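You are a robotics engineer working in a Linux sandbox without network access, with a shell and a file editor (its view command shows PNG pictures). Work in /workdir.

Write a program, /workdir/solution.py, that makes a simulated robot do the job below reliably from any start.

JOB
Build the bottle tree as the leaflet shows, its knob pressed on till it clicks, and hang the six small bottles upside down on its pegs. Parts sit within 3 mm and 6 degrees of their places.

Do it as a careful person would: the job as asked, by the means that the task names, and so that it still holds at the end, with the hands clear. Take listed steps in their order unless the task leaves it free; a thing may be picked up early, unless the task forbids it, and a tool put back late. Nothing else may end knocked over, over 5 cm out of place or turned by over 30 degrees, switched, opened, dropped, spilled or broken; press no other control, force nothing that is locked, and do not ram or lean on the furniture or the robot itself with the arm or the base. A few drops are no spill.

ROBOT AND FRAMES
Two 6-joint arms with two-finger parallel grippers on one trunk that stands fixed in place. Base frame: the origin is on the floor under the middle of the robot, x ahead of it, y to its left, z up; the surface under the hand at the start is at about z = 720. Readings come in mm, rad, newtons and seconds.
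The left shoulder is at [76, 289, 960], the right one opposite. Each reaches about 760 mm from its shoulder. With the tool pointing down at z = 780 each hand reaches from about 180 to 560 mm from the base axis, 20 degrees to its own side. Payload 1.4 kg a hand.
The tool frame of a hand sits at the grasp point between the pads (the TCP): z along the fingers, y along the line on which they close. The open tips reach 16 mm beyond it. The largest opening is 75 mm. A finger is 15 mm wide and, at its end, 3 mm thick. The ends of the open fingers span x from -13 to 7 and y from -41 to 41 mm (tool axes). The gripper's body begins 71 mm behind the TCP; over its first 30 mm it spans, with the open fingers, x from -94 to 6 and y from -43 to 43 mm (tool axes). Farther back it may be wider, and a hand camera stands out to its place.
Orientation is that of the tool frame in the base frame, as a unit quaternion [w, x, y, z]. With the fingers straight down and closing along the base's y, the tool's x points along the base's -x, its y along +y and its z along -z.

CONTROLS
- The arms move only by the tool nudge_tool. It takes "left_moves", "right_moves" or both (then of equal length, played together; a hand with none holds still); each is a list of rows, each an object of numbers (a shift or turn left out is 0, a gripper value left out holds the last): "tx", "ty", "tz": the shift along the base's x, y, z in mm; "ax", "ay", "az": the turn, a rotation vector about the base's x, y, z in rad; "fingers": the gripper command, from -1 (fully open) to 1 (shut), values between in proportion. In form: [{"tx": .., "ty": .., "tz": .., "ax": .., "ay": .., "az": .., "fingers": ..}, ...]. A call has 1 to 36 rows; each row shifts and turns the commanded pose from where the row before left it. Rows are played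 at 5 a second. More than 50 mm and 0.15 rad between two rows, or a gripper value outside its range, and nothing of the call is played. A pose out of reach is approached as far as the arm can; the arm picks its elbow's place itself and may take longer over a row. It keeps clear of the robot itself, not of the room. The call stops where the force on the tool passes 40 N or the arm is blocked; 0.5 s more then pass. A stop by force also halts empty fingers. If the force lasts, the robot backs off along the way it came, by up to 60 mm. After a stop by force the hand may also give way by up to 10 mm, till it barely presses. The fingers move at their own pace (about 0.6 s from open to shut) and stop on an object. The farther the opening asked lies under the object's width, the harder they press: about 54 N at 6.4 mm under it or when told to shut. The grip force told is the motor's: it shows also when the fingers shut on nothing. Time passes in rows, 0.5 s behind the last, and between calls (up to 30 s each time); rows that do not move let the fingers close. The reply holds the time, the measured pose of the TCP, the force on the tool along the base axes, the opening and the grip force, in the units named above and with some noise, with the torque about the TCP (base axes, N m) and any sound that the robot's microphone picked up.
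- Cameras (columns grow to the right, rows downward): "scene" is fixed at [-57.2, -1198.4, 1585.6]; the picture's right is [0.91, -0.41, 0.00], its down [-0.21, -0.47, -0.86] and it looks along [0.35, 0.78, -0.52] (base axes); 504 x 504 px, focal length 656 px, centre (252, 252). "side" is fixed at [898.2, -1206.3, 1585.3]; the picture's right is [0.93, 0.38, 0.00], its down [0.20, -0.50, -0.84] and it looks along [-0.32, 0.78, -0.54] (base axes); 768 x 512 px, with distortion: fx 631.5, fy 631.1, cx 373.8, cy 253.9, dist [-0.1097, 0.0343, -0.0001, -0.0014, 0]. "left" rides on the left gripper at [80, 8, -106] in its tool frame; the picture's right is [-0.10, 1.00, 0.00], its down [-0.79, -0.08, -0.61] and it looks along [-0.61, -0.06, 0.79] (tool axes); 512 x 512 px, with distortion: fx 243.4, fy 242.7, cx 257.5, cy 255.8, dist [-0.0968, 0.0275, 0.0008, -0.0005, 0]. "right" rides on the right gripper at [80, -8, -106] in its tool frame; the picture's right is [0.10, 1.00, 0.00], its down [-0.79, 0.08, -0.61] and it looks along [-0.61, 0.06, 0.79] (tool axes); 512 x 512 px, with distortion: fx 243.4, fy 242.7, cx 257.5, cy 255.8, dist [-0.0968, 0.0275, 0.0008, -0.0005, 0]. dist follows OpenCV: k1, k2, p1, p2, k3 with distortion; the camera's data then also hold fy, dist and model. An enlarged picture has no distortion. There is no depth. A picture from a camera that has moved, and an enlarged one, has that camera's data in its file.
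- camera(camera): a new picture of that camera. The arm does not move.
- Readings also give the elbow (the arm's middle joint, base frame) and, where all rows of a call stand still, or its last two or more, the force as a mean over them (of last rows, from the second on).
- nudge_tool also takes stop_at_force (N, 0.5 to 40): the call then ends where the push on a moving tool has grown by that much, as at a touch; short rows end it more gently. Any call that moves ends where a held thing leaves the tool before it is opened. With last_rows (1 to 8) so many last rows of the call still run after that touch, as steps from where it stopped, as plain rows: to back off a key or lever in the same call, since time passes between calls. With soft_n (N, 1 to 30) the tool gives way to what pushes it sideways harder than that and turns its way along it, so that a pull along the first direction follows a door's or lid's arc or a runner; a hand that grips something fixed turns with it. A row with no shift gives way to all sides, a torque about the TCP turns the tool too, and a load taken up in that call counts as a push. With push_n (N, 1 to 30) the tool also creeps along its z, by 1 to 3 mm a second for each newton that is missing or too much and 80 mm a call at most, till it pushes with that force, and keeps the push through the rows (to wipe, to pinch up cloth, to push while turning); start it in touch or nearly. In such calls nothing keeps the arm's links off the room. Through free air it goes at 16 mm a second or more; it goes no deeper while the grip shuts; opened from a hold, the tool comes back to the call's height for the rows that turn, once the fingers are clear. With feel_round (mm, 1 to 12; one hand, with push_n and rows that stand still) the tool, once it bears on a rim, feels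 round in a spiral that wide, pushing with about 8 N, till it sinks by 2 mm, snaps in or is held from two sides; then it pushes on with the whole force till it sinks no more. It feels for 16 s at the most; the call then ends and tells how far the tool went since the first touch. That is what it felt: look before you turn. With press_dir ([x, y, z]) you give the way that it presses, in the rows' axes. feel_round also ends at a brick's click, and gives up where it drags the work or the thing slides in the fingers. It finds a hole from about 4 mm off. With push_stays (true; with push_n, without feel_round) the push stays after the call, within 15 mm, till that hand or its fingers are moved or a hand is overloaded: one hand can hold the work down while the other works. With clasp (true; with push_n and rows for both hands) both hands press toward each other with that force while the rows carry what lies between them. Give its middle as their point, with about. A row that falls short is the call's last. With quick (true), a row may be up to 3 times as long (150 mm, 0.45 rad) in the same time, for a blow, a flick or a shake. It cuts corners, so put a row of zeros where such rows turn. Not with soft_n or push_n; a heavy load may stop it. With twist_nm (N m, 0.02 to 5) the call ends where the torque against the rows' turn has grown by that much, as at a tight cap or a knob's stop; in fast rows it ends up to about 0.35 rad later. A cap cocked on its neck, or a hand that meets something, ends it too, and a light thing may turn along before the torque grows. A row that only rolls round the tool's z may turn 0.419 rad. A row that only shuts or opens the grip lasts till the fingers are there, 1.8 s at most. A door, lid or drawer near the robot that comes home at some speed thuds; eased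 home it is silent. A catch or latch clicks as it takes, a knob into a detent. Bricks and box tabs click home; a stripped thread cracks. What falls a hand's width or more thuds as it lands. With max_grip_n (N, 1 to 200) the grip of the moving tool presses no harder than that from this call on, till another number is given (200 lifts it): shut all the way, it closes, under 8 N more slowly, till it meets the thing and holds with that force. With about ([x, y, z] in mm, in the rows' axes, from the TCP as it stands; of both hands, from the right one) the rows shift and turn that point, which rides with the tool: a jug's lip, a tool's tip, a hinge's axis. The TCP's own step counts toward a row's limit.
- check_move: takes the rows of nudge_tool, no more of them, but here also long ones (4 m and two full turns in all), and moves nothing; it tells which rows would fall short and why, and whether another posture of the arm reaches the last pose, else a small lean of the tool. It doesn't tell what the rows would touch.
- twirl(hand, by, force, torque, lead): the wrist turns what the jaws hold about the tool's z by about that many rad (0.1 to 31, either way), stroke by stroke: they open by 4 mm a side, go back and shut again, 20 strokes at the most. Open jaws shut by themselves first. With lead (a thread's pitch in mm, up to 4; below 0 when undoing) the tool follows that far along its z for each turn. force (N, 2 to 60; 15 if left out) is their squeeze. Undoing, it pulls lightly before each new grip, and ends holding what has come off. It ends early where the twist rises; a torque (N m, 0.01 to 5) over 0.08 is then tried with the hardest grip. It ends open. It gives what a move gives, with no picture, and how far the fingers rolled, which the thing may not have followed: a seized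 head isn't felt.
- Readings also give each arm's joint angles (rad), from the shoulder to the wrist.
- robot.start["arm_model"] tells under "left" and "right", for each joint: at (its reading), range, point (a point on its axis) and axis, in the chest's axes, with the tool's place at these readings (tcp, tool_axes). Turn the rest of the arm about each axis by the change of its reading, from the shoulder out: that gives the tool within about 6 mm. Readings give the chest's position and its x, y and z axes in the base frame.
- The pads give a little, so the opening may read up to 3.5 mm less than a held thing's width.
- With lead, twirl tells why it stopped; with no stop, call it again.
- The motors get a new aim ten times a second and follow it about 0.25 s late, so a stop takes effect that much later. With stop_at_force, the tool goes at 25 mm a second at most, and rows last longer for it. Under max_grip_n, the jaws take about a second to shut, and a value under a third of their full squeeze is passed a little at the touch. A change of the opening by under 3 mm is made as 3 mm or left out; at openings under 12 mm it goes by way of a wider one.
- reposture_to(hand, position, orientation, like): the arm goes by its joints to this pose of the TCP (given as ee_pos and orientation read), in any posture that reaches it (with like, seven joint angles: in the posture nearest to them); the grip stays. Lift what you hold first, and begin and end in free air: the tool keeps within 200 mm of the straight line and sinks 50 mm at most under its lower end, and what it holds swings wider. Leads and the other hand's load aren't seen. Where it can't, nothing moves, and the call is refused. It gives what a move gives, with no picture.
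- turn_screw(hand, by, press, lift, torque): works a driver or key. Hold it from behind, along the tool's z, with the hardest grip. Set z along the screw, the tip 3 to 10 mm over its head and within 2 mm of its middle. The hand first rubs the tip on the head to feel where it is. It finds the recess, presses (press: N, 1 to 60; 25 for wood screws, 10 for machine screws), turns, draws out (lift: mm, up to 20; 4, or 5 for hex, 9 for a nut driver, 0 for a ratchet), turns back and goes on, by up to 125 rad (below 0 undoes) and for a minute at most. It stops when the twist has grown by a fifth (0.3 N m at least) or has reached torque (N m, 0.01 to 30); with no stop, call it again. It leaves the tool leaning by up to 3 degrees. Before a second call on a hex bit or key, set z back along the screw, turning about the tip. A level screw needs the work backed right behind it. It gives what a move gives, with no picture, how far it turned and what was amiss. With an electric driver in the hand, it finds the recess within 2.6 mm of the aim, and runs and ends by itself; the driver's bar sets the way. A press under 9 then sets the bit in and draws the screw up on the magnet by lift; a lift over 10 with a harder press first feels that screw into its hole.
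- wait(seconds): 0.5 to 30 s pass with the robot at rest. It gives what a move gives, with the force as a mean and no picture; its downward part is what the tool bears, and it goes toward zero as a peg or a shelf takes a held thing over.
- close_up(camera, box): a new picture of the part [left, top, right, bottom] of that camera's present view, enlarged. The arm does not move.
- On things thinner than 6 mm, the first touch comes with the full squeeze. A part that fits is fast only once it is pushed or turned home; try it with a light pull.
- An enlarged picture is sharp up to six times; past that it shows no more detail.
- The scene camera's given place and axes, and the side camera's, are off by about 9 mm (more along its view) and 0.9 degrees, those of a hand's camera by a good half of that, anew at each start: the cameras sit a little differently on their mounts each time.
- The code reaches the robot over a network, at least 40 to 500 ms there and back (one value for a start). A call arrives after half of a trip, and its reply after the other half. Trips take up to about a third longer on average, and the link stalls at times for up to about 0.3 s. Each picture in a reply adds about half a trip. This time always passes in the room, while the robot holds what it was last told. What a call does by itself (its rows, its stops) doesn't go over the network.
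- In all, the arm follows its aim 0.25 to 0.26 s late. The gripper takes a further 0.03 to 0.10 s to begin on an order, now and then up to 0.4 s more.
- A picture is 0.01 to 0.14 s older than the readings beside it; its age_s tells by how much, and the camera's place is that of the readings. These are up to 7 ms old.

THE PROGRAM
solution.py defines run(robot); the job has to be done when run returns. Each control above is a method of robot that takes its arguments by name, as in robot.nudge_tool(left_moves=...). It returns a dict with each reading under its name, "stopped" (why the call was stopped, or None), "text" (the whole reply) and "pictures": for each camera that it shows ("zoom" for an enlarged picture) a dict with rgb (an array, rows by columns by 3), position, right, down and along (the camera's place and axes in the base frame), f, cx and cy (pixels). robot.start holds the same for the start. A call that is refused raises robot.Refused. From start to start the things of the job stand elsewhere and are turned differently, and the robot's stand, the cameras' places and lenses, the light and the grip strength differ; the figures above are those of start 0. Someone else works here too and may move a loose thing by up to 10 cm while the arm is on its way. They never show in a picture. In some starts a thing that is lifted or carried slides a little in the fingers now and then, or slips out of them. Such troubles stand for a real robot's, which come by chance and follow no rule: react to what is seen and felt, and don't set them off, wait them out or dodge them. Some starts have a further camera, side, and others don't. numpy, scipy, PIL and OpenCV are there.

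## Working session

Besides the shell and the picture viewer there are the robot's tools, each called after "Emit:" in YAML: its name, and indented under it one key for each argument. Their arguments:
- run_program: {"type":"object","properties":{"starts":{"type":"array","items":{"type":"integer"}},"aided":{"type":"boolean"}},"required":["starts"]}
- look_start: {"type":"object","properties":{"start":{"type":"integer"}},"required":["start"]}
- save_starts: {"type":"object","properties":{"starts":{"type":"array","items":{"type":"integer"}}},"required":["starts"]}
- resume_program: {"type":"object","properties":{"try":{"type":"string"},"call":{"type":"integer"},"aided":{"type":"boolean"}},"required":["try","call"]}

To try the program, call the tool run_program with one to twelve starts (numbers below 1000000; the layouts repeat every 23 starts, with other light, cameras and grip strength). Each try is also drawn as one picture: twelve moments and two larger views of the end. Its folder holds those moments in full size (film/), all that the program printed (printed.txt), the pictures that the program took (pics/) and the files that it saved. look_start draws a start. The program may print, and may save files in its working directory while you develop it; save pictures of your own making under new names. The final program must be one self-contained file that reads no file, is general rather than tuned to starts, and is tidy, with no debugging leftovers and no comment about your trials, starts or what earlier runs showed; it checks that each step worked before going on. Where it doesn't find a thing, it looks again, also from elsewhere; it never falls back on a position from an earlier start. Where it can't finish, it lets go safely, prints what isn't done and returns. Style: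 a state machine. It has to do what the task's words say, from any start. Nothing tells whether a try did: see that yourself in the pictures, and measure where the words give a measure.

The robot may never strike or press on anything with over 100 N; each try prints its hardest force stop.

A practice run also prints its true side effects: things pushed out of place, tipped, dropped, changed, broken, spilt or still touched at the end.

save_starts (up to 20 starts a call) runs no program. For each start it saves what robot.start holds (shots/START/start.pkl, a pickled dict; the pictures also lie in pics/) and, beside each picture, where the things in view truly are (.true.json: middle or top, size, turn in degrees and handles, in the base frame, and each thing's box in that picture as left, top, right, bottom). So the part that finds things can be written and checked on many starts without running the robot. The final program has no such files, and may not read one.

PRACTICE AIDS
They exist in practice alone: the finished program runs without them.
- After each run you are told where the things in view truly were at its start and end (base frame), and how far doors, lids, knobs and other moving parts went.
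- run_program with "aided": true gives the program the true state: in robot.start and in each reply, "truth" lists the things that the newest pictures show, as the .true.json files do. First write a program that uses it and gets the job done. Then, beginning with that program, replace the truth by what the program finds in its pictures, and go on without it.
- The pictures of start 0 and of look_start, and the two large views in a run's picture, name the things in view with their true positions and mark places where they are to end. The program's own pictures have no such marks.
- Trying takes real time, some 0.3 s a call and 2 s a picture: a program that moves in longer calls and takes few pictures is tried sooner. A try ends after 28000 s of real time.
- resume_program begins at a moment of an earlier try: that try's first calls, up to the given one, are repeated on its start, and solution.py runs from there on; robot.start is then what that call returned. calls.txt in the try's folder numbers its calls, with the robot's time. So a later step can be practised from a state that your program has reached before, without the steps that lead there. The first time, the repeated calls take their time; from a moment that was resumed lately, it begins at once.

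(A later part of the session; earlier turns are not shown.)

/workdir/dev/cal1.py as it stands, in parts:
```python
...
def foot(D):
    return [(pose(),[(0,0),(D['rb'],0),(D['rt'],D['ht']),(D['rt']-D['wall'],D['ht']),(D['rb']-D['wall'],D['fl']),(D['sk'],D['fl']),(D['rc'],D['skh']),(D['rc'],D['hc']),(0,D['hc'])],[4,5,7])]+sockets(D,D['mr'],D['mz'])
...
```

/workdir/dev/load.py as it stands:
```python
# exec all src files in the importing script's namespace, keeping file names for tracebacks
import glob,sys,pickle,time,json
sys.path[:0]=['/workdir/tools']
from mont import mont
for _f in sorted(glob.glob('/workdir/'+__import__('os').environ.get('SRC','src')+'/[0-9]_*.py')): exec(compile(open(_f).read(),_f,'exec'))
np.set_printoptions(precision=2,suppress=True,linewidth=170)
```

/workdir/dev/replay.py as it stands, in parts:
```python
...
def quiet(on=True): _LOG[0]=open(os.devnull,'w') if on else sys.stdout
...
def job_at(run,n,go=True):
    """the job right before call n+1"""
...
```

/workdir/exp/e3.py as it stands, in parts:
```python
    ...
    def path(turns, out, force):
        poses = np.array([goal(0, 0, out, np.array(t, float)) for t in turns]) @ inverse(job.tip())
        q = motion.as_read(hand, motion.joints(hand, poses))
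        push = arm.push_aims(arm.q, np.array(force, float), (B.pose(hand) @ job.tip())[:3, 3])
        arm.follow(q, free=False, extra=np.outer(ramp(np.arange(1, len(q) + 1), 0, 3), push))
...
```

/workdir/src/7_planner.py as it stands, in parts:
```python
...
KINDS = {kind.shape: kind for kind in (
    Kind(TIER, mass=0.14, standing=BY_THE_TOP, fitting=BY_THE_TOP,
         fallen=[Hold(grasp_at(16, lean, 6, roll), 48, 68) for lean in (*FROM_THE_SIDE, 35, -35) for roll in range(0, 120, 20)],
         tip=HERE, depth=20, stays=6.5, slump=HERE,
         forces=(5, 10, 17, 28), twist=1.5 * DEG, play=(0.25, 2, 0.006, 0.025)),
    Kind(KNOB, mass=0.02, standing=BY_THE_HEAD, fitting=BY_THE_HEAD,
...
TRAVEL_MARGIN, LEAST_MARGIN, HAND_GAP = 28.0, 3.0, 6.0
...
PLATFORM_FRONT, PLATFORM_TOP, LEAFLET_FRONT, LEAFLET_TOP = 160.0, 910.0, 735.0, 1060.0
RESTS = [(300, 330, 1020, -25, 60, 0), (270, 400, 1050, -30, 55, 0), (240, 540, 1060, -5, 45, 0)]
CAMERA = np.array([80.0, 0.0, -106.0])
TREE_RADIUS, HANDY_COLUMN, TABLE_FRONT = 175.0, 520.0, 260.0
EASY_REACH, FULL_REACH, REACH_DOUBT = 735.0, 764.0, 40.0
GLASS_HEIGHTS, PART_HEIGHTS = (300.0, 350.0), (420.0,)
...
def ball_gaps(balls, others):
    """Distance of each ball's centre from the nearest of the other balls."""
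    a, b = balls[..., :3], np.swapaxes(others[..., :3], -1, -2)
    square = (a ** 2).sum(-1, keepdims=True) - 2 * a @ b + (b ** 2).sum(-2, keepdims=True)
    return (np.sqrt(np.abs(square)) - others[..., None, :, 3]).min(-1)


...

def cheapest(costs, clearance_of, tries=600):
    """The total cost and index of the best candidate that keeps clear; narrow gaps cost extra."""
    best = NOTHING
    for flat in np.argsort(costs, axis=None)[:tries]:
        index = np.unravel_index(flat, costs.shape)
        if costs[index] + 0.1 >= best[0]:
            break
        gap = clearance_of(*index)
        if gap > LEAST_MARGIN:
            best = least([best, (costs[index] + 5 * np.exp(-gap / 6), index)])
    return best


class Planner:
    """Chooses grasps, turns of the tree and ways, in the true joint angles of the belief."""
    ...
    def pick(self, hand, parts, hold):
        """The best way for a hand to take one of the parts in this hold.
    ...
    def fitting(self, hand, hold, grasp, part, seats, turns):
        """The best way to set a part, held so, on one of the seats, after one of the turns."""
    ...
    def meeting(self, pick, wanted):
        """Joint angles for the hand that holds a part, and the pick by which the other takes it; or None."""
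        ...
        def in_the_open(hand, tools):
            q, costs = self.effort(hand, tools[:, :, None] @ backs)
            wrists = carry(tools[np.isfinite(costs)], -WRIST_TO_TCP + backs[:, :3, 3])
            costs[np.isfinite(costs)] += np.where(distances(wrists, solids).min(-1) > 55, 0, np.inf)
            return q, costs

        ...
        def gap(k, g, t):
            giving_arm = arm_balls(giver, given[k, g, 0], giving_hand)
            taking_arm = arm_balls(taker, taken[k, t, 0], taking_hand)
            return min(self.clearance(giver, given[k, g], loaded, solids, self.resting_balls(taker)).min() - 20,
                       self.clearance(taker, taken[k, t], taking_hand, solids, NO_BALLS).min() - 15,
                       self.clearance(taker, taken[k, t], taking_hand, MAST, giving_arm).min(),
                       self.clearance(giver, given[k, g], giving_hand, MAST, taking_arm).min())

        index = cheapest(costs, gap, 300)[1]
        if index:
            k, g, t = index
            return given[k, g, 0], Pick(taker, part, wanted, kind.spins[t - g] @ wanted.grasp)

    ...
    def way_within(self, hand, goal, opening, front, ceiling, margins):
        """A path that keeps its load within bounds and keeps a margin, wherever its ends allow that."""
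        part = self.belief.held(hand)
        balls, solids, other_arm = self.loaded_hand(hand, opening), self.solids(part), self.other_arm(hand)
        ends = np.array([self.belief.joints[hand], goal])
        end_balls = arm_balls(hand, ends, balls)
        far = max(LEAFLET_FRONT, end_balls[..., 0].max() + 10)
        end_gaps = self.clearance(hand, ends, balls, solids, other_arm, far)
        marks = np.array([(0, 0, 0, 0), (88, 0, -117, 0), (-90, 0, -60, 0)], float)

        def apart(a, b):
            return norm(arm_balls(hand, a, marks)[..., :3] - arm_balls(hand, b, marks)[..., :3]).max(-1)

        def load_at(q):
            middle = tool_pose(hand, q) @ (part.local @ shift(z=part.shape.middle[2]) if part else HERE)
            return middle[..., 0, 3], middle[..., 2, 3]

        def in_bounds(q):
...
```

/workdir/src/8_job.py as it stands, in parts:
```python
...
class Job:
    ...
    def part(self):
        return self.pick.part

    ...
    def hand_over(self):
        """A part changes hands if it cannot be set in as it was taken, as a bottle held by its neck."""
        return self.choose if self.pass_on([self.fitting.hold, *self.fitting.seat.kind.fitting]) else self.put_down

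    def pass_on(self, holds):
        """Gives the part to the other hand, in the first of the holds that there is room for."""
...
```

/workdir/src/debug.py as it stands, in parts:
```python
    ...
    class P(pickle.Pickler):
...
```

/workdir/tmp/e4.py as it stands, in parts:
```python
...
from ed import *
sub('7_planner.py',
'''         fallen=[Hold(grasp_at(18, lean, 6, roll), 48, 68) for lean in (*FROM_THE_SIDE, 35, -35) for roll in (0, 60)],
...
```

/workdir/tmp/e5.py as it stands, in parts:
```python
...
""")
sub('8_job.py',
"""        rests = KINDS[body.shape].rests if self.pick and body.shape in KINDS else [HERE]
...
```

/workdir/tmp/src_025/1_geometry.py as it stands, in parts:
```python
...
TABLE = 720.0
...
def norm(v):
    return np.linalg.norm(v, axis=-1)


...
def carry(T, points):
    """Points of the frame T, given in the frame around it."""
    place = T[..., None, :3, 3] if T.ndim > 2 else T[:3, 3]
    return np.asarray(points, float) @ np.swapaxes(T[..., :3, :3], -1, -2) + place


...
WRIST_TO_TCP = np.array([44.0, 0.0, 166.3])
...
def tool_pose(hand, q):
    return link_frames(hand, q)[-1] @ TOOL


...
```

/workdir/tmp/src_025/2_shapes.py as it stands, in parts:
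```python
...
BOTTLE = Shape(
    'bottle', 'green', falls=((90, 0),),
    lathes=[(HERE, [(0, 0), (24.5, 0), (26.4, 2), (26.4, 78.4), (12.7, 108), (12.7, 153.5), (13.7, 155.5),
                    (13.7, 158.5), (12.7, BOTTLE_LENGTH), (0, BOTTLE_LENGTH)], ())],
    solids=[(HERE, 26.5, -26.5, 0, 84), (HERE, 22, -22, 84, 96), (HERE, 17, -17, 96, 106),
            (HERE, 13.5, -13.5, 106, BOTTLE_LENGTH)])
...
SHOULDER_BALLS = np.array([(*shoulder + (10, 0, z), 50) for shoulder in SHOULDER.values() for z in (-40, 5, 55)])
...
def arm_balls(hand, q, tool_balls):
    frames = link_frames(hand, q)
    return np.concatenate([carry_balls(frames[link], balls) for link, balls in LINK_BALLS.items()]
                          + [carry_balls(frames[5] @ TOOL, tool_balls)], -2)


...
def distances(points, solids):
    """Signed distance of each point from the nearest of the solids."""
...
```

```bash
cd /workdir && cat dev/t_meet.py dev/t_meet2.py dev/par.sh dev/t_smoke.py; cat exp/r.py
```

```text
from replay import *
quiet()
k=KINDS[BOTTLE]
for run in sys.argv[1:]:
  for l in open(f'/workdir/runs/{run}/log.txt'):
    if l.startswith('== hand_over'):
        n=int(l.split('@')[1].split()[0]);J,_=job_at(run,n,go=False);P=J.planner;t=time.time()
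        if J.pick.hold not in k.standing: continue
        print(run,n,J.pick.hand,k.standing.index(J.pick.hold),'want',k.fitting.index(J.fitting.hold),[''.join('x' if P.meeting(J.pick,h) else '.' for _ in range(3)) for h in k.fitting],'%.1fs'%(time.time()-t),flush=True)
from replay import *
quiet()
k=KINDS[BOTTLE]
oldc=Planner.clearance;rec=[]
def c(*a):
    r=oldc(*a);rec.append(r.min());return r
Planner.clearance=staticmethod(c)
oc=load.cheapest
def ch(costs,f,tries=600):
    order=np.argsort(costs,axis=None)[:tries];print('   finite places',np.isfinite(costs).any((1,2)).sum(),'distinct tried',len(set(np.unravel_index(order,costs.shape)[0])),'cost range',costs.flat[order[[0,-1]]],end=' ');return oc(costs,f,tries)
load.cheapest=ch
for run,n in (('025_start220',718),('025_start243',785),('025_start216',575),('025_start220',476)):
    J,_=job_at(run,n,go=False);P=J.planner
    for h in k.fitting[:2]:
        rec.clear();m=P.meeting(J.pick,h);G=np.array(rec).reshape(-1,4)-[20,15,0,0]
        print(run,n,len(G),(G<3).mean(0),m and carry(tool_pose(J.pick.hand,m[0])@J.part.local,BOTTLE.middle).round(),J.foot.local[:2,3].round())
#!/bin/bash
# par.sh script "args1" "args2"
export OMP_NUM_THREADS=1 OPENBLAS_NUM_THREADS=1
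cd /workdir/dev
python $1 $2 > ../tmp/o1.txt 2>&1 &
python $1 $3 > ../tmp/o2.txt 2>&1
wait; cat ../tmp/o1.txt ../tmp/o2.txt
# runs each state once from old snapshots, on recorded replies, to catch typos
from replay import *
import traceback
quiet()
class Loose(Replay):
    def __getattr__(s,name):
        def call(**kw):
            s.k=getattr(s,'__dict__').get('k',0)+1
            if s.k>40: raise Done
            ok=lambda m:m in s.R and m and s.R[m]['call'][0]==name and s.R[m]['call'][1].get('camera')==kw.get('camera')
            m=min((m for m in s.R if ok(m)),key=lambda m:abs(m-s.n-1))
            if name=='reposture_to': m=max(m for m in s.R if m<=s.n and 'left_ee_pos' in s.R[m])
            if 0<m-s.n<6: s.n=m
            r=s.R[m]
            return {**r,'pictures':{k:pic(s.R,m) for k in r['pictures']}}
        return call
seen={}
for l in open('/workdir/runs/021_start142/log.txt'):
    if l.startswith('=='):
        st,n=l.split()[1],int(l.split('@')[1].split()[0]);seen.setdefault(st,[]).append(n)
seen.pop('begin')
for st,ns in seen.items():
    for n in {ns[0],ns[len(ns)//3],ns[-1]}:
        r=Loose('021_start142',n);J=load_job(f'/workdir/runs/021_start142/snap/{n:03d}.pkl',r)
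        if J.pick: k=KINDS[J.part.shape];J.pick.hold=min(k.standing+k.fitting,key=lambda h:np.abs(h.grasp-J.pick.hold.grasp).sum())
        s=getattr(J,J.debug_state);o=[]
        try:
            while s and len(o)<4 and st not in o: o.append(s.__name__);s=J.step(s)
        except Done: pass
        except Exception: traceback.print_exc()
        print(n,o,s and s.__name__,J.setbacks[-1:])
def STOP_AT(job, names):
    return len(SETBACKS) >= 12
@patch(Eyes, 'settle')
def _settle(old, self, body, views, *a):
    before = body.local
    old(self, body, views, *a)
    if body.local is not before:
        log('  settled', label(self.belief, body), step_of_pose(inverse(before) @ body.local) * [1, 1, 1, 57, 57, 57])
```

```bash
cd /workdir/dev && export OMP_NUM_THREADS=1 OPENBLAS_NUM_THREADS=1 && cat > t_meet3.py <<'EOF'
from replay import *
quiet()
k=KINDS[BOTTLE]
rec=[]
def c(hand, q, tool_balls, solids, other_arm, far=LEAFLET_FRONT):
    balls = arm_balls(hand, q, tool_balls)
    x, z = balls[..., 0], balls[..., 2]
    links = balls.shape[-2] - len(tool_balls)
    fingertips = balls[..., 3] < 2.5
    T = np.array([distances(balls[..., :3], solids), z - TABLE + 4 * fingertips,
                              np.maximum(x - PLATFORM_FRONT, z - PLATFORM_TOP),
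                              np.maximum(far - x, z - LEAFLET_TOP) + TRAVEL_MARGIN,
                              ball_gaps(balls, other_arm) - HAND_GAP]) - balls[..., 3]
    T[..., :links] -= 10
    tool = balls[..., links:, :]
    outer = tool[..., tool_balls[:, 0] > 30, :]
    v=[T[0][...,:links].min(),T[0][...,links:].min()]+[t.min() for t in T[1:]]+[(ball_gaps(tool, SHOULDER_BALLS) - tool[..., 3]).min(),(ball_gaps(outer, balls[..., :links - 3, :]) - outer[..., 3] + 15).min()]
    rec.append(v);return np.array(min(v))
Planner.clearance=staticmethod(c)
np.set_printoptions(precision=2,suppress=True,linewidth=200)
print('solid-links solid-tool table platform far other shoulder self')
for run,n in (('025_start220',718),('025_start243',785),('025_start216',575),('025_start220',476)):
    J,_=job_at(run,n,go=False);P=J.planner
    for h in k.fitting[:1]:
        rec.clear();m=P.meeting(J.pick,h);G=np.array(rec).reshape(-1,4,8)-np.array([20,15,0,0])[:,None]
        print(run,n,J.pick.hand,len(G),m and carry(tool_pose(J.pick.hand,m[0])@J.part.local,BOTTLE.middle).round(),J.foot.local[:2,3].round());print((G<3).mean(0))
EOF
python t_meet3.py
```

```text
solid-links solid-tool table platform far other shoulder self
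025_start220 718 left 300 [ 430.  127. 1044.] [ 485. -124.]
[[0.01 0.66 0.   0.   0.   0.   0.   0.  ]
 [0.1  0.84 0.   0.01 0.   0.   0.   0.  ]
 [0.   0.   0.   0.01 0.   0.   0.   0.  ]
 [0.   0.   0.   0.   0.   0.   0.   0.  ]]
025_start243 785 left 98 [458. 200. 988.] [ 489. -124.]
[[0.17 0.67 0.   0.   0.   0.   0.   0.  ]
 [0.13 0.72 0.   0.01 0.   0.   0.   0.  ]
 [0.   0.   0.   0.   0.   0.   0.   0.  ]
 [0.   0.   0.   0.   0.   0.   0.   0.  ]]
025_start216 575 right 173 [ 455. -239.  914.] [406. 142.]
[[0.02 0.8  0.   0.   0.   0.   0.   0.  ]
 [0.08 0.82 0.   0.01 0.   0.   0.   0.  ]
 [0.   0.   0.   0.01 0.   0.   0.   0.  ]
 [0.   0.   0.   0.   0.   0.   0.   0.  ]]
025_start220 476 right 81 [ 515.   88. 1016.] [ 497. -152.]
[[0.04 0.74 0.   0.02 0.   0.   0.   0.  ]
 [0.   0.81 0.   0.   0.   0.   0.   0.  ]
 [0.   0.   0.   0.   0.   0.   0.   0.  ]
 [0.   0.   0.   0.   0.   0.   0.   0.  ]]
```

```bash
cd /workdir && cat src/1_geometry.py && cat src/6_arms.py
```

```text
"""Builds the bottle tree as its leaflet shows and hangs the six bottles on its pegs.

The arms and cameras are not where they are read to be, so one Kalman filter holds their errors
together with the poses of all things, and every picture is matched against models of the parts.
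A state machine works through the leaflet on top of that. Lengths are in mm, angles in rad.
"""
from dataclasses import dataclass, replace
from functools import lru_cache

import cv2
import numpy as np
from scipy.linalg import block_diag
from scipy.sparse.csgraph import dijkstra
from scipy.spatial import ConvexHull
from scipy.spatial.transform import Rotation

# ------------------------------------------------------------------------------------- geometry

TABLE = 720.0
UP, LEVEL = np.array([0.0, 0.0, 1.0]), np.array([1.0, 1.0, 0.0])
DEG = np.pi / 180


def norm(v):
    return np.linalg.norm(v, axis=-1)


def unit(v):
    v = np.asarray(v, float)
    return v / np.maximum(norm(v), 1e-12)[..., None]


def wrap(angle, period=2 * np.pi):
    return (angle + period / 2) % period - period / 2


def ramp(value, low, high):
    return np.clip((value - low) / (high - low), 0, 1)


def pose(axes=np.eye(3), place=(0, 0, 0)):
    """4 x 4 poses; like most of this section it takes whole arrays of them."""
    axes, place = np.asarray(axes, float), np.asarray(place, float)
    T = np.zeros(np.broadcast_shapes(axes.shape[:-2], place.shape[:-1]) + (4, 4))
    T[..., :3, :3], T[..., :3, 3], T[..., 3, 3] = axes, place, 1
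    return T


def shift(x=0.0, y=0.0, z=0.0):
    return pose(place=np.stack(np.broadcast_arrays(x, y, z), -1))


def spin(axis, angle):
    """Turn about axis 0, 1 or 2."""
    angle = np.asarray(angle, float)
    T = np.zeros(angle.shape + (4, 4))
    i, j = (axis + 1) % 3, (axis + 2) % 3
    T[..., axis, axis] = T[..., 3, 3] = 1
    T[..., i, i] = T[..., j, j] = np.cos(angle)
    T[..., j, i], T[..., i, j] = np.sin(angle), -np.sin(angle)
    return T


def inverse(T):
    axes = np.swapaxes(T[..., :3, :3], -1, -2)
    return pose(axes, -(axes @ T[..., :3, 3:])[..., 0])


def carry(T, points):
    """Points of the frame T, given in the frame around it."""
    place = T[..., None, :3, 3] if T.ndim > 2 else T[:3, 3]
    return np.asarray(points, float) @ np.swapaxes(T[..., :3, :3], -1, -2) + place


def pose_of_step(step):
    """A step is a shift and a rotation vector."""
    return pose(Rotation.from_rotvec(step[..., 3:]).as_matrix(), step[..., :3])


def step_of_pose(T):
    return np.concatenate([T[..., :3, 3], Rotation.from_matrix(T[..., :3, :3]).as_rotvec()], -1)


def adjoint(T):
    """Takes a small step in the frame T to the same motion in the frame around it."""
    axes = T[:3, :3]
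    return np.block([[axes, np.cross(T[:3, 3], axes.T).T], [np.zeros((3, 3)), axes]])


def angle_between(a, b):
    return np.arccos(np.clip((unit(a) * unit(b)).sum(-1), -1, 1))


def yaw_of(T):
    return np.arctan2(T[..., 1, 0], T[..., 0, 0])


def spread(*sigmas):
    """Covariance of independent errors."""
    return np.diag(np.square(np.hstack(sigmas).astype(float)))


FLIP = spin(0, np.pi)

# ----------------------------------------------------------------------------------- kinematics

SIDE = {'left': 1.0, 'right': -1.0}
OTHER = {'left': 'right', 'right': 'left'}
SHOULDER = {hand: np.array([60.0, 300.0 * side, 960.0]) for hand, side in SIDE.items()}
SHOULDER_LINK, UPPER_ARM, WRIST_LINK = 20.0, 264.0, 74.0
FOREARM = np.array([245.0, 0.0, 60.0])
WRIST_TO_TCP = np.array([44.0, 0.0, 166.3])
TOOL = spin(1, np.pi / 2) @ shift(*WRIST_TO_TCP)
JOINT_AXES = (2, 1, 1, 1, 2, 0)
JOINT_LOW = np.array([-2.58, -1.535, -1.2, -1.535, -1.535, -2.059])
JOINT_HIGH = np.array([2.58, 2.059, 1.483, 1.535, 1.535, 2.059])
LINK_MASSES = ((0.0, (0, 0, 0)), (1.2, (0, 0, 132)), (1.0, (130, 0, 55)), (0.45, (60, 0, 50)),
               (0.35, (20, 0, 0)), (0.75, (81, 0, -9)))


def link_frames(hand, q):
    """The frames behind each of the six joints."""
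    q = np.asarray(q, float)
    places = (SHOULDER[hand], (SHOULDER_LINK, 0, 0), (0, 0, UPPER_ARM), FOREARM,
              (WRIST_LINK, 0, 0), (0, 0, 0))
    frames = [np.eye(4)]
    for joint, (axis, place) in enumerate(zip(JOINT_AXES, places)):
        link = spin(axis, q[..., joint])
        link[..., :3, 3] = place
        frames.append(frames[-1] @ link)
    return frames[1:]


def tool_pose(hand, q):
    return link_frames(hand, q)[-1] @ TOOL


def joints_for(hand, T):
    """Joint angles for tool poses, and the room they leave (below zero: out of reach)."""
    wrist = T[..., :3, 3] - T[..., :3, :3] @ WRIST_TO_TCP - SHOULDER[hand]
    base = np.arctan2(wrist[..., 1], wrist[..., 0])
    M = spin(2, -base)[..., :3, :3] @ T[..., :3, :3] @ TOOL[:3, :3].T
    pitch = np.arctan2(-M[..., 2, 0], M[..., 0, 0])
    out = norm(wrist[..., :2]) - SHOULDER_LINK - WRIST_LINK * np.cos(pitch)
    high = wrist[..., 2] + WRIST_LINK * np.sin(pitch)
    fore = norm(FOREARM)
    stretch = (out ** 2 + high ** 2 - UPPER_ARM ** 2 - fore ** 2) / (2 * UPPER_ARM * fore)
    bend = np.arccos(np.clip(stretch, -1, 1))
    lift = np.arctan2(out, high) - np.arctan2(fore * np.sin(bend), UPPER_ARM + fore * np.cos(bend))
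    elbow = bend - np.arctan2(FOREARM[0], FOREARM[2])
    q = np.stack([base, lift, elbow, pitch - lift - elbow, np.arcsin(np.clip(M[..., 1, 0], -1, 1)),
                  np.arctan2(-M[..., 1, 2], M[..., 1, 1])], -1)
    return q, np.minimum(np.minimum(q - JOINT_LOW, JOINT_HIGH - q).min(-1), bend - 0.25)


def joint_steps(hand, q):
    """Columns: the motion that each joint gives the tool, as a small step in the base frame."""
    frames = link_frames(hand, q)
    axes = np.array([frame[:3, axis] for frame, axis in zip(frames, JOINT_AXES)])
    return np.vstack([np.cross([frame[:3, 3] for frame in frames], axes).T, axes.T])


def gravity_torques(hand, q, load):
    """N m at the joints, with a load in kg between the fingers."""
    frames, steps = link_frames(hand, q), joint_steps(hand, q)
    weights = [(link, mass, carry(frames[link], middle))
               for link, (mass, middle) in enumerate(LINK_MASSES)]
    weights.append((5, load, (frames[5] @ TOOL)[:3, 3]))
    return sum(-0.00981 * mass * (np.r_[UP, np.cross(place, UP)] @ steps) * (np.arange(6) <= link)
               for link, mass, place in weights)


def read_pose(hand, reply):
    w, x, y, z = reply[hand + '_orientation']
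    return pose(Rotation.from_quat([x, y, z, w]).as_matrix(), reply[hand + '_ee_pos'])

# ----------------------------------------------------------------------------------------- arms

class Setback(Exception):
    """A step did not go as planned; the weight tells how much of the job's patience that uses up."""

    def __init__(self, text, weight=1):
        super().__init__(text)
        self.weight = weight


ROW_KEYS = ('tx', 'ty', 'tz', 'ax', 'ay', 'az')
ROW_LIMIT, ROWS_A_CALL = (49.0, 0.148), 36
BRISK, CAREFUL, SLOW = (42.0, 0.125), (18.0, 0.08), (7.0, 0.04)
STIFFNESS = np.array([80.0, 80.0, 80.0, 10.0, 10.0, 10.0])
FRICTION = np.array([0.0, 0.16, 0.16, 0.055, 0.06, 0.075])
IDLE_BAND = np.array([0.0075, 0.0085, 0.0085, 0.022, 0.0185, 0.018])
SWING = np.array([0.001, 0.003, 0.008, 0.005, 0.001, 0.001])
STEP_SCATTER = np.array([0.0025, 0.006, 0.007, 0.007, 0.004, 0.004])
BACKLASH, ASTRAY = 0.0023, 0.075
JOINT_SETS = (np.arange(64)[:, None] >> np.arange(6)) % 2


def tool_steps(hand, path):
    """Shift and turn of the tool, in the base's axes, between neighbours on a path of joint angles."""
    T = tool_pose(hand, path)
    turns = Rotation.from_matrix(T[1:, :3, :3] @ np.swapaxes(T[:-1, :3, :3], 1, 2)).as_rotvec()
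    return np.hstack([np.diff(T[:, :3, 3], axis=0), turns])


def duration(steps, speed):
    return np.maximum(norm(steps[:, :3]) / speed[0], norm(steps[:, 3:]) / speed[1])


def paced(hand, corners, speed):
    """A point for each row along a path through the corners, easing in and out."""
    path = np.vstack([np.linspace(a, b, 12) for a, b in zip(corners, corners[1:])])
    rows = np.maximum(duration(tool_steps(hand, path), speed), np.abs(np.diff(path, axis=0)).max(1) / 0.16)
    along = np.r_[0, np.cumsum(rows + 1e-9)]
    count = np.arange(1, int(along[-1]) + 4)
    pace = np.cumsum(np.minimum(np.minimum(count, count[::-1]) / 2.5, 1))
    return np.column_stack([np.interp(pace / pace[-1] * along[-1], along, joint) for joint in path.T])


class Arm:
    """One arm in the joint angles of its readings.

    A joint comes to rest short of its aim, by a droop and by a friction band against its way,
    which is narrower after a sudden step. Both are learned from the moves and added to the aims.
    """

    def __init__(self, arms, hand):
        self.arms, self.hand = arms, hand
        self.q = joints_for(hand, read_pose(hand, arms.reply))[0]
        self.aim, self.aim_known = self.q, False
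        self.sense, self.droop, self.droop_here = np.zeros((3, 6))
        self.band, self.load = IDLE_BAND, 0.0

    @property
    def opening(self):
        return self.arms.reply[self.hand + '_gripper_width']

    @property
    def grip(self):
        return self.arms.reply[self.hand + '_grip_force']

    def read(self):
        q = joints_for(self.hand, read_pose(self.hand, self.arms.reply))[0]
        self.sense = np.clip(self.sense + (q - self.q) / BACKLASH, -1, 1)
        self.q = q

    def push_aims(self, q, force, point):
        """What to add to the aims for a force in N at a point."""
        return np.r_[force, np.cross(point, force)] @ joint_steps(self.hand, q) / 1000 / STIFFNESS

    def local_droop(self, q):
        return self.droop_here * np.exp(-np.abs(q - self.q).max() / 0.3)

    def aims_for(self, q, way):
        band = self.band + FRICTION * np.abs(gravity_torques(self.hand, q, self.load)) / STIFFNESS
        lift = self.push_aims(q, 9.81 * self.load * UP, tool_pose(self.hand, q)[:3, 3])
        return q + self.droop + self.local_droop(q) + way * band + lift

    def play(self, aims, opening=None):
        """Sends the aims as rows."""
        rows = []
        for aim in np.clip(aims, JOINT_LOW, JOINT_HIGH):
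            count = 1
            while duration(steps := tool_steps(self.hand, np.linspace(self.aim, aim, count + 1)), ROW_LIMIT).max() > 1:
                count += 1
            rows += [dict(zip(ROW_KEYS, map(float, step))) for step in steps]
            self.aim = aim
        if opening is not None:
            rows[0]['fingers'] = float(1 - 2 * opening / OPEN)
        self.aim_known = False
        for first in range(0, len(rows), ROWS_A_CALL):
            self.arms.call('nudge_tool', **{self.hand + '_moves': rows[first:first + ROWS_A_CALL]})
        self.aim_known = True

    def follow(self, path, opening=None, free=True, extra=0):
        """Moves through the points of a path, one a row; extra is added to their aims."""
        way = np.clip((path[min(2, len(path) - 1)] - self.q) / 0.001, -1, 1)
        aims = [self.aims_for(self.q, 0.8 * way)]
        for before, q, more in zip([self.q, *path], path, np.broadcast_to(extra, np.shape(path))):
            way = np.clip(way + (q - before) / 0.001, -1, 1)
            aims.append(self.aims_for(q, way) + more - way * SWING * (len(path) == 1))
        far = np.abs(path - self.q).max() > 0.05
        self.droop_here = self.local_droop(path[-1])
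        self.play(aims, opening)
        if free and np.abs(path[-1] - self.q).max() > ASTRAY:
            self.aim_known = False
            raise Setback(f'the {self.hand} arm did not get where it was sent')
        if free:
            short = np.clip(path[-1] - self.q, -0.02, 0.02) * (np.abs(way) == 1)
            self.droop, self.droop_here = self.droop + 0.04 * short, self.droop_here + 0.25 * short
            self.band = np.clip(self.band + 0.05 * short * way, 0.3 * IDLE_BAND, 2.5 * IDLE_BAND)
            if far:
                self.sense = np.where(np.abs(way) == 1, way, self.sense)
                self.arms.report()

    def relax(self):
        """Takes off whatever force the aims put on the work."""
        self.play(np.linspace(self.aim, self.aims_for(self.q, 0), 3)[1:])

    def set_fingers(self, opening):
        self.play([self.aim], opening)
        for _ in range(3):
            before = self.opening
            if abs(before - opening) < 2 or (before > opening and self.grip > 20):
                break
            self.play([self.aim])
            if abs(self.opening - before) < 0.5:
                break

    def jump_to(self, q):
        """Goes to q by the robot's own motion, after which the aim is known again."""
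        aim = np.clip(self.aims_for(q, 0), JOINT_LOW, JOINT_HIGH)
        T = tool_pose(self.hand, aim)
        x, y, z, w = map(float, Rotation.from_matrix(T[:3, :3]).as_quat())
        self.aim_known = True
        self.arms.call('reposture_to', hand=self.hand, position=T[:3, 3].tolist(), orientation=[w, x, y, z])
        self.aim = aim


class Arms(dict):
    """Both arms, the last reply of the robot, and the belief that follows its readings."""

    def __init__(self, robot):
        super().__init__()
        self.robot, self.reply, self.heard = robot, robot.start, ''
        self.update({hand: Arm(self, hand) for hand in SIDE})
        self.belief = Belief(self.postures())

    def call(self, control, **arguments):
        """Makes a move. A stop sets the aims of both arms to about where they are, and raises a Setback."""
        try:
            self.reply = getattr(self.robot, control)(**arguments)
        except self.robot.Refused as refusal:
            raise Setback(f'the robot refused a move: {refusal}') from refusal
        self.heard += str(self.reply.get('heard') or '')
        for arm in self.values():
            arm.read()
        self.report()
        if stop := self.reply['stopped'] or next((key for key in self.reply if 'out of reach' in key), None):
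            for arm in self.values():
                arm.aim, arm.aim_known = arm.q, False
            raise Setback(f'a move was cut short ({stop})')

    def postures(self):
        return {hand: Posture(arm.q, arm.sense, arm.opening, arm.load) for hand, arm in self.items()}

    def report(self):
        self.belief.visit(self.postures())


class Motion:
    """Moves the arms to true poses, as far as the belief knows them."""

    def __init__(self, arms, planner):
        self.arms, self.belief, self.planner = arms, arms.belief, planner

    def as_read(self, hand, path):
        arm, belief = self.arms[hand], self.belief
        sense, result = arm.sense, []
        for before, q in zip([belief.joints[hand], *path], path):
            sense = np.clip(sense + (q - before) / BACKLASH, -1, 1)
            result.append(q - belief.error_terms(hand, Posture(q, sense, 0, arm.load)) @ belief.errors[hand])
        return np.array(result)

    @staticmethod
    def joints(hand, poses):
        q, room = joints_for(hand, poses)
        if np.min(room) < -0.06:
            raise Setback(f'the {hand} hand cannot reach there')
        return q

    def travel(self, hand, goal, opening=None):
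        arm = self.arms[hand]
        corners = self.planner.way(hand, goal, opening or arm.opening)
        arm.follow(self.as_read(hand, paced(hand, corners, BRISK)), opening)

    def park(self, hand):
        rest = self.planner.rest(hand)
        if np.abs(self.belief.joints[hand] - rest).max() > 0.1:
            self.travel(hand, rest)

    def sweep(self, hand, poses, speed, free=True):
        corners = np.vstack([self.belief.joints[hand], self.joints(hand, poses)])
        self.arms[hand].follow(self.as_read(hand, paced(hand, corners, speed)), free=free)

    def slide(self, hand, goal, speed, free=True):
        """Moves the tool to a pose in a straight line."""
        start = self.belief.pose(hand)
        step = step_of_pose(inverse(start) @ goal)
        self.sweep(hand, start @ pose_of_step(np.outer(np.linspace(0.2, 1, 5), step)), speed, free)

    def effects(self, hand, frame):
        """How each joint moves a frame that rides on the tool, as a small step in that frame."""
        return adjoint(inverse(self.belief.pose(hand) @ frame)) @ joint_steps(hand, self.belief.joints[hand])

    def trim(self, hand, goal, frame, weights, enough):
        """Nudges a frame that rides on the tool onto a goal, with the joints that step most surely."""
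        for attempt in range(6):
            error = weights * step_of_pose(inverse(self.belief.pose(hand) @ frame) @ goal)
            effects = weights[:, None] * self.effects(hand, frame)
            moves = (np.linalg.pinv(effects * JOINT_SETS[:, None], 1e-3) @ error) * JOINT_SETS
            misses = norm(error - moves @ effects.T) ** 2 + 0.5 * JOINT_SETS @ (STEP_SCATTER * norm(effects.T)) ** 2
            move = moves[(misses + 100 * norm(moves) ** 2).argmin()]
            if norm(error) < enough * (1 + 0.12 * attempt) or not move.any():
                break
            self.arms[hand].follow(self.as_read(hand, [self.belief.joints[hand] + move]))

    def press(self, hand, poses, frame, force):
        """Takes the tool through poses, one a row, while a frame on it bears on the work with a force."""
        arm = self.arms[hand]
        path = self.as_read(hand, self.joints(hand, poses))
        shares = ramp(np.arange(1, len(path) + 1), 0, 2 + norm(force) / 6)
        arm.follow(path, free=False, extra=[arm.push_aims(q, share * force, (tool_pose(hand, q) @ frame)[:3, 3])
                                            for q, share in zip(path, shares)])
        arm.relax()
```

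```bash
cd /workdir && export OMP_NUM_THREADS=1 OPENBLAS_NUM_THREADS=1 && grep -n "def hand_balls" -A22 src/2_shapes.py && grep -n "def distances" -A14 src/2_shapes.py && python - <<'EOF'
import sys
sys.path.insert(0,'tools'); from ed import *
sub('7_planner.py',
"""            wrists = carry(tools[np.isfinite(costs)], -WRIST_TO_TCP + backs[:, :3, 3])
            costs[np.isfinite(costs)] += np.where(distances(wrists, solids).min(-1) > 55, 0, np.inf)
""","""            corners = carry(tools[np.isfinite(costs)][:, None] @ backs[::2], HAND_CORNERS[:, :3])
            costs[np.isfinite(costs)] += np.where(distances(corners, solids).min((1, 2)) > 42, 0, np.inf)
""",
"""        marks = np.array([(0, 0, 0, 0), (88, 0, -117, 0), (-90, 0, -60, 0)], float)
""","",
"""            return norm(arm_balls(hand, a, marks)[..., :3] - arm_balls(hand, b, marks)[..., :3]).max(-1)
""","""            return norm(arm_balls(hand, a, HAND_CORNERS)[..., :3] - arm_balls(hand, b, HAND_CORNERS)[..., :3]).max(-1)
""",
"""CAMERA = np.array([80.0, 0.0, -106.0])
""","""CAMERA = np.array([80.0, 0.0, -106.0])
HAND_CORNERS = np.array([(0, 0, 0, 0), (88, 0, -117, 0), (-90, 0, -60, 0)], float)
""")
EOF
cd dev && time python t_meet3.py
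```

```text
240:def hand_balls(opening):
241-    """The hand in its tool frame, fingers first."""
242-    return np.vstack([(FINGER_BALLS + (0, opening / 2, 0, 0)) * (1, side, 1, 1) for side in (-1, 1)]
243-                     + [PALM_BALLS])
244-
245-
246-def arm_balls(hand, q, tool_balls):
247-    frames = link_frames(hand, q)
248-    return np.concatenate([carry_balls(frames[link], balls) for link, balls in LINK_BALLS.items()]
249-                          + [carry_balls(frames[5] @ TOOL, tool_balls)], -2)
250-
251-
252-def carry_solids(T, solids):
253-    return np.hstack([carry(T, solids[:, :3]), solids[:, 3:6] @ T[:3, :3].T, solids[:, 6:]])
254-
255-
256-def distances(points, solids):
257-    """Signed distance of each point from the nearest of the solids."""
258-    centres, axes = solids[:, :3], solids[:, 3:6]
259-    along = points @ axes.T - (centres * axes).sum(1)
260-    square = (points ** 2).sum(-1)[..., None] - 2 * points @ centres.T + (centres ** 2).sum(1)
261-    across = np.abs(np.sqrt(np.abs(square - along ** 2)) - solids[:, 7]) - solids[:, 6]
262-    along = np.abs(along) - solids[:, 8]
256:def distances(points, solids):
257-    """Signed distance of each point from the nearest of the solids."""
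258-    centres, axes = solids[:, :3], solids[:, 3:6]
259-    along = points @ axes.T - (centres * axes).sum(1)
260-    square = (points ** 2).sum(-1)[..., None] - 2 * points @ centres.T + (centres ** 2).sum(1)
261-    across = np.abs(np.sqrt(np.abs(square - along ** 2)) - solids[:, 7]) - solids[:, 6]
262-    along = np.abs(along) - solids[:, 8]
263-    return (np.maximum(along, across).clip(max=0) + np.hypot(along.clip(0), across.clip(0))).min(-1)
264-
solid-links solid-tool table platform far other shoulder self
025_start220 718 left 95 [ 504. -243. 1051.] [ 485. -124.]
[[0.   0.23 0.   0.   0.   0.   0.   0.  ]
 [0.46 0.94 0.   0.04 0.   0.   0.   0.  ]
 [0.   0.   0.   0.04 0.   0.   0.   0.  ]
 [0.   0.   0.   0.   0.   0.   0.   0.  ]]
025_start243 785 left 63 [ 425. -222. 1040.] [ 489. -124.]
[[0.   0.17 0.   0.   0.   0.   0.   0.  ]
 [0.68 0.81 0.   0.   0.   0.   0.   0.  ]
 [0.   0.   0.   0.   0.   0.   0.   0.  ]
 [0.   0.   0.   0.   0.   0.   0.   0.  ]]
025_start216 575 right 60 [ 455. -239.  914.] [406. 142.]
[[0.   0.08 0.   0.03 0.   0.   0.   0.  ]
 [0.52 0.68 0.   0.03 0.   0.   0.   0.  ]
 [0.   0.   0.   0.   0.   0.   0.   0.  ]
 [0.   0.   0.   0.   0.   0.   0.   0.  ]]
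025_start220 476 right 15 [ 515.   88. 1016.] [ 497. -152.]
[[0.   0.27 0.   0.   0.   0.   0.   0.  ]
 [0.   0.6  0.   0.   0.   0.   0.   0.  ]
 [0.   0.   0.   0.   0.   0.   0.   0.  ]
 [0.   0.   0.   0.   0.   0.   0.   0.  ]]
real	0m1.338s
user	0m1.237s
sys	0m0.100s
```

```bash
cd /workdir && export OMP_NUM_THREADS=1 OPENBLAS_NUM_THREADS=1 && python - <<'EOF'
import sys
sys.path.insert(0,'tools'); from ed import *
sub('7_planner.py',
"""(-90, 0, -60, 0)], float)
""","""(-90, 0, -60, 0), (-44, 0, -190, 0)], float)
""",
"""index = cheapest(costs, gap, 300)[1]""","""index = cheapest(costs, gap)[1]""",
"""def cheapest(costs, clearance_of, tries=600):""","""def cheapest(costs, clearance_of):""",
"""np.argsort(costs, axis=None)[:tries]""","""np.argsort(costs, axis=None)[:600]""")
sub('8_job.py',
"""        return self.choose if self.pass_on([self.fitting.hold, *self.fitting.seat.kind.fitting]) else self.put_down
""","""        hand, seat = self.fitting.hand, self.fitting.seat
        holds = sorted(seat.kind.fitting, key=lambda hold: hold.cost + self.planner.fitting(
            hand, hold, hold.grasp, self.part, [seat], np.zeros(1))[0])
        return self.choose if self.pass_on([self.fitting.hold, *holds]) else self.put_down
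""")
EOF
cd dev && time python t_meet3.py; cd ..; time dev/par.sh t_meet.py "025_start220 025_start243" "025_start216 025_start218"
```

```text
solid-links solid-tool table platform far other shoulder self
025_start220 718 left 77 [ 504. -243. 1051.] [ 485. -124.]
[[0.   0.29 0.   0.   0.   0.   0.   0.  ]
 [0.34 0.92 0.   0.05 0.   0.   0.   0.  ]
 [0.   0.   0.   0.05 0.   0.   0.   0.  ]
 [0.   0.   0.   0.   0.   0.   0.   0.  ]]
025_start243 785 left 30 [ 425. -222. 1040.] [ 489. -124.]
[[0.   0.37 0.   0.   0.   0.   0.   0.  ]
 [0.3  0.6  0.   0.   0.   0.   0.   0.  ]
 [0.   0.   0.   0.   0.   0.   0.   0.  ]
 [0.   0.   0.   0.   0.   0.   0.   0.  ]]
025_start216 575 right 35 [ 455. -239.  914.] [406. 142.]
[[0.   0.14 0.   0.03 0.   0.   0.   0.  ]
 [0.2  0.46 0.   0.   0.   0.   0.   0.  ]
 [0.   0.   0.   0.   0.   0.   0.   0.  ]
 [0.   0.   0.   0.   0.   0.   0.   0.  ]]
025_start220 476 right 15 [ 515.   88. 1016.] [ 497. -152.]
[[0.   0.27 0.   0.   0.   0.   0.   0.  ]
 [0.   0.6  0.   0.   0.   0.   0.   0.  ]
 [0.   0.   0.   0.   0.   0.   0.   0.  ]
 [0.   0.   0.   0.   0.   0.   0.   0.  ]]
025_start220 419 right 0 want 0 ['xxx', 'xxx', 'xxx'] 1.3s
025_start220 476 right 0 want 1 ['xxx', 'xxx', 'xxx'] 1.3s
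025_start220 532 right 0 want 1 ['xxx', 'xxx', 'xxx'] 1.1s
025_start220 582 right 2 want 0 ['xxx', 'xxx', 'xxx'] 1.0s
025_start220 636 right 0 want 1 ['xxx', 'xxx', 'xxx'] 1.2s
025_start220 718 left 1 want 1 ['xxx', 'xxx', 'xxx'] 1.4s
025_start220 760 left 0 want 1 ['xxx', 'xxx', 'xxx'] 1.3s
025_start243 484 right 0 want 0 ['xxx', 'xxx', 'xxx'] 1.1s
025_start243 541 right 0 want 2 ['xxx', 'xxx', 'xxx'] 1.2s
025_start243 613 right 2 want 1 ['xxx', 'xxx', 'xxx'] 1.0s
025_start243 662 right 0 want 0 ['xxx', 'xxx', 'xxx'] 1.2s
025_start243 708 left 0 want 1 ['xxx', 'xxx', 'xxx'] 1.4s
025_start243 785 left 1 want 1 ['xxx', 'xxx', 'xxx'] 1.3s
025_start216 320 left 2 want 1 ['xxx', 'xxx', 'xxx'] 1.0s
025_start216 369 right 0 want 1 ['xxx', 'xxx', 'xxx'] 1.2s
025_start216 425 right 0 want 1 ['xxx', 'xxx', 'xxx'] 1.3s
025_start216 469 left 0 want 0 ['xxx', 'xxx', 'xxx'] 1.0s
025_start216 512 right 0 want 1 ['xxx', 'xxx', 'xxx'] 1.2s
025_start216 575 right 0 want 1 ['xxx', 'xxx', 'xxx'] 1.4s
025_start218 379 right 2 want 0 ['xxx', 'xxx', 'xxx'] 0.9s
025_start218 446 left 0 want 1 ['xxx', 'xxx', 'xxx'] 1.0s
025_start218 501 right 0 want 1 ['xxx', 'xxx', 'xxx'] 1.0s
025_start218 543 right 0 want 0 ['xxx', 'xxx', 'xxx'] 1.1s
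025_start218 599 right 0 want 1 ['xxx', 'xxx', 'xxx'] 1.2s
025_start218 681 right 0 want 1 ['xxx', 'xxx', 'xxx'] 1.2s
real	0m1.303s
user	0m1.154s
sys	0m0.148s

real	0m16.389s
user	0m27.328s
sys	0m2.909s
```

```bash
cd /workdir && export OMP_NUM_THREADS=1 OPENBLAS_NUM_THREADS=1 && python - <<'EOF'
import sys
sys.path.insert(0,'tools'); from ed import *
sub('8_job.py',"self.pass_on([self.fitting.hold, *holds])","self.pass_on(holds)")
EOF
(cd dev && time python t_smoke.py 2>&1 | tail -50); time dev/par.sh t_all.py "0 1 2 3 4 5 6 7 8 9 10 11" "12 13 14 15 16 17 18 19 20 21 22" | cut -c1-200
```

```text
648 ['survey'] choose ['the left arm stopped: drop']
89 ['survey'] choose ['the knob is not where it was']
10 ['survey'] choose []
753 ['choose'] inspect []
260 ['choose'] fetch []
14 ['choose'] fetch []
191 ['fetch'] choose []
707 ['fetch'] choose []
15 ['fetch'] choose []
24 ['choose', 'approach'] recover ['the left arm did not get where it was sent']
723 ['choose', 'approach'] enter []
199 ['choose', 'approach'] enter []
88 ['recover'] choose ['the knob is not where it was']
26 ['recover'] choose ['the left arm stopped: drop']
646 ['recover'] choose ['the left arm stopped: drop']
714 ['choose', 'hand_over'] recover ['the right arm did not get where it was sent']
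458 ['choose', 'hand_over'] recover ['the right arm did not get where it was sent']
44 ['choose', 'put_down', 'recover', 'choose'] put_down ['the left arm did not get where it was sent']
735 ['enter'] feed []
206 ['enter'] feed []
63 ['enter'] recover ['the right arm did not get where it was sent']
212 ['feed'] press []
741 ['feed'] press []
71 ['feed'] press ['the left arm stopped: drop']
746 ['press'] release []
212 ['feed', 'press'] release []
71 ['feed', 'press'] release ['the left arm stopped: drop']
74 ['release'] check ['the left arm stopped: drop']
749 ['release'] check []
215 ['release'] check []
752 ['check'] choose []
218 ['check'] choose []
77 ['check'] choose []
300 ['turn'] choose []
613 ['turn'] choose []
335 ['turn'] choose ['the left arm stopped: drop']
The bottle tree is built and the six bottles hang on it.
754 ['inspect'] None []
0 l.l.r.l.l.r.r.Tr.r>.Tr>.l>.r>.Tr>.Tr>.inspect 935 15s 248 27 8 11 
1 l.l.l.r.Tl.l.l.Tl.l>.r>.Tr>.r>.Tr>.Tr>.inspect 917 7s 244 8 0 7 
2 r.l.l.l.Tl.l.Tl.Tl.r>.Tr>.Tr>.r>.Tr>.TTr>.inspect 1009 7s 240 16 0 0 
3 l.l.r.l.l.l.r.Tl.r>.l>.Tr>.r>.Tr>.Tr>.inspect 964 11s 266 20 8 2 
4 l.l.l.r.r.r.r.Tl.r>.r>.Tr>.r>.Tr>.Tr>.inspect 926 12s 257 19 0 2 
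5 gathlput_l.l.l.l.r.l.l.Tl.r>.r>.Tr>.r>.r>.Tr>.inspect 999 12s 294 14 0 1 
6 l.l.l.l.Tl.l.l.Tl.r>.r>.Tr>.r>.Tr>.Tr>.inspect 895 9s 258 12 0 0 
7 l.l.r.l.l.r.r.Tl.r>.l>.Tr>.r>.Tr>.Tr>.inspect 904 7s 240 17 0 2 
8 l.lput_r.r.l.l.l.r.Tl.r>.Tr>.Tr>.r>.Tr>.Tr>.inspect 995 8s 272 5 0 0 
9 l.l.l.l.l.l.l.l.l>.r>.r>.l>.r>.Tr>.inspect 903 6s 242 14 0 11 
10 l.l.r.r.l.l.l.r.r>.Tr>.TTr>.r>.Tr>.Tr>.inspect 964 14s 265 26 6 10 
11 l.lput_r.l.r.Tl.l.r.Tl.r>.l>.Tr>.r>.Tr>.Tr>.inspect 963 7s 255 8 0 2 
12 l.l.r.l.l.l.r.Tl.r>.Tr>.Tl>.r>.Tr>.Tr>.inspect 940 7s 231 21 0 0 
13 gathrput_gathrput_l.l.r.r.r.l.r.Tl.r>.Tr>.Tr>.r>.Tr>.Tl>.inspect 1034 10s 243 40 0 0 
14 l.l.r.l.r.l.l.Tl.r>.l>.Tr>.r>.l>.Tr>.inspect 883 7s 237 6 0 0 
15 l.l.l.l.Tl.l.l.Tl.r>.l>.Tr>.r>.l>.Tr>.inspect 816 7s 212 25 0 0 
16 l.l.l.l.r.l.l.Tl.r>.l>.Tr>.r>.Tr>.Tr>.inspect 917 10s 235 21 0 0 
17 l.l.r.l.l.r.r.l.r>.l>.Tr>.r>.r>.Tr>.inspect 944 8s 255 10 0 38 
18 l.l.r.l.Tl.l.r.Tl.r>.l>.Tr>.r>.Tr>.Tr>.inspect 912 7s 231 19 0 1 
19 l.l.r.l.l.l.l.Tl.r>.Tr>.Tr>.r>.Tr>.Tr>.inspect 936 9s 236 35 0 0 
20 r.r.r.l.l.l.r.Tr.r>.Tr>.Tr>.r>.Tr>.Tr>.inspect 928 7s 253 15 0 0 
21 l.l.l.l.r.l.l.Tl.r>.l>.Tr>.r>.Tr>.Tr>.inspect 930 15s 265 21 8 0 
22 l.l.l.l.Tl.l.l.Tl.l>.r>.Tr>.r>.l>.Tr>.inspect 882 8s 250 16 0 1 
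real	0m33.047s
user	0m33.087s
sys	0m0.360s

real	1m53.103s
user	3m23.508s
sys	0m3.506s
```

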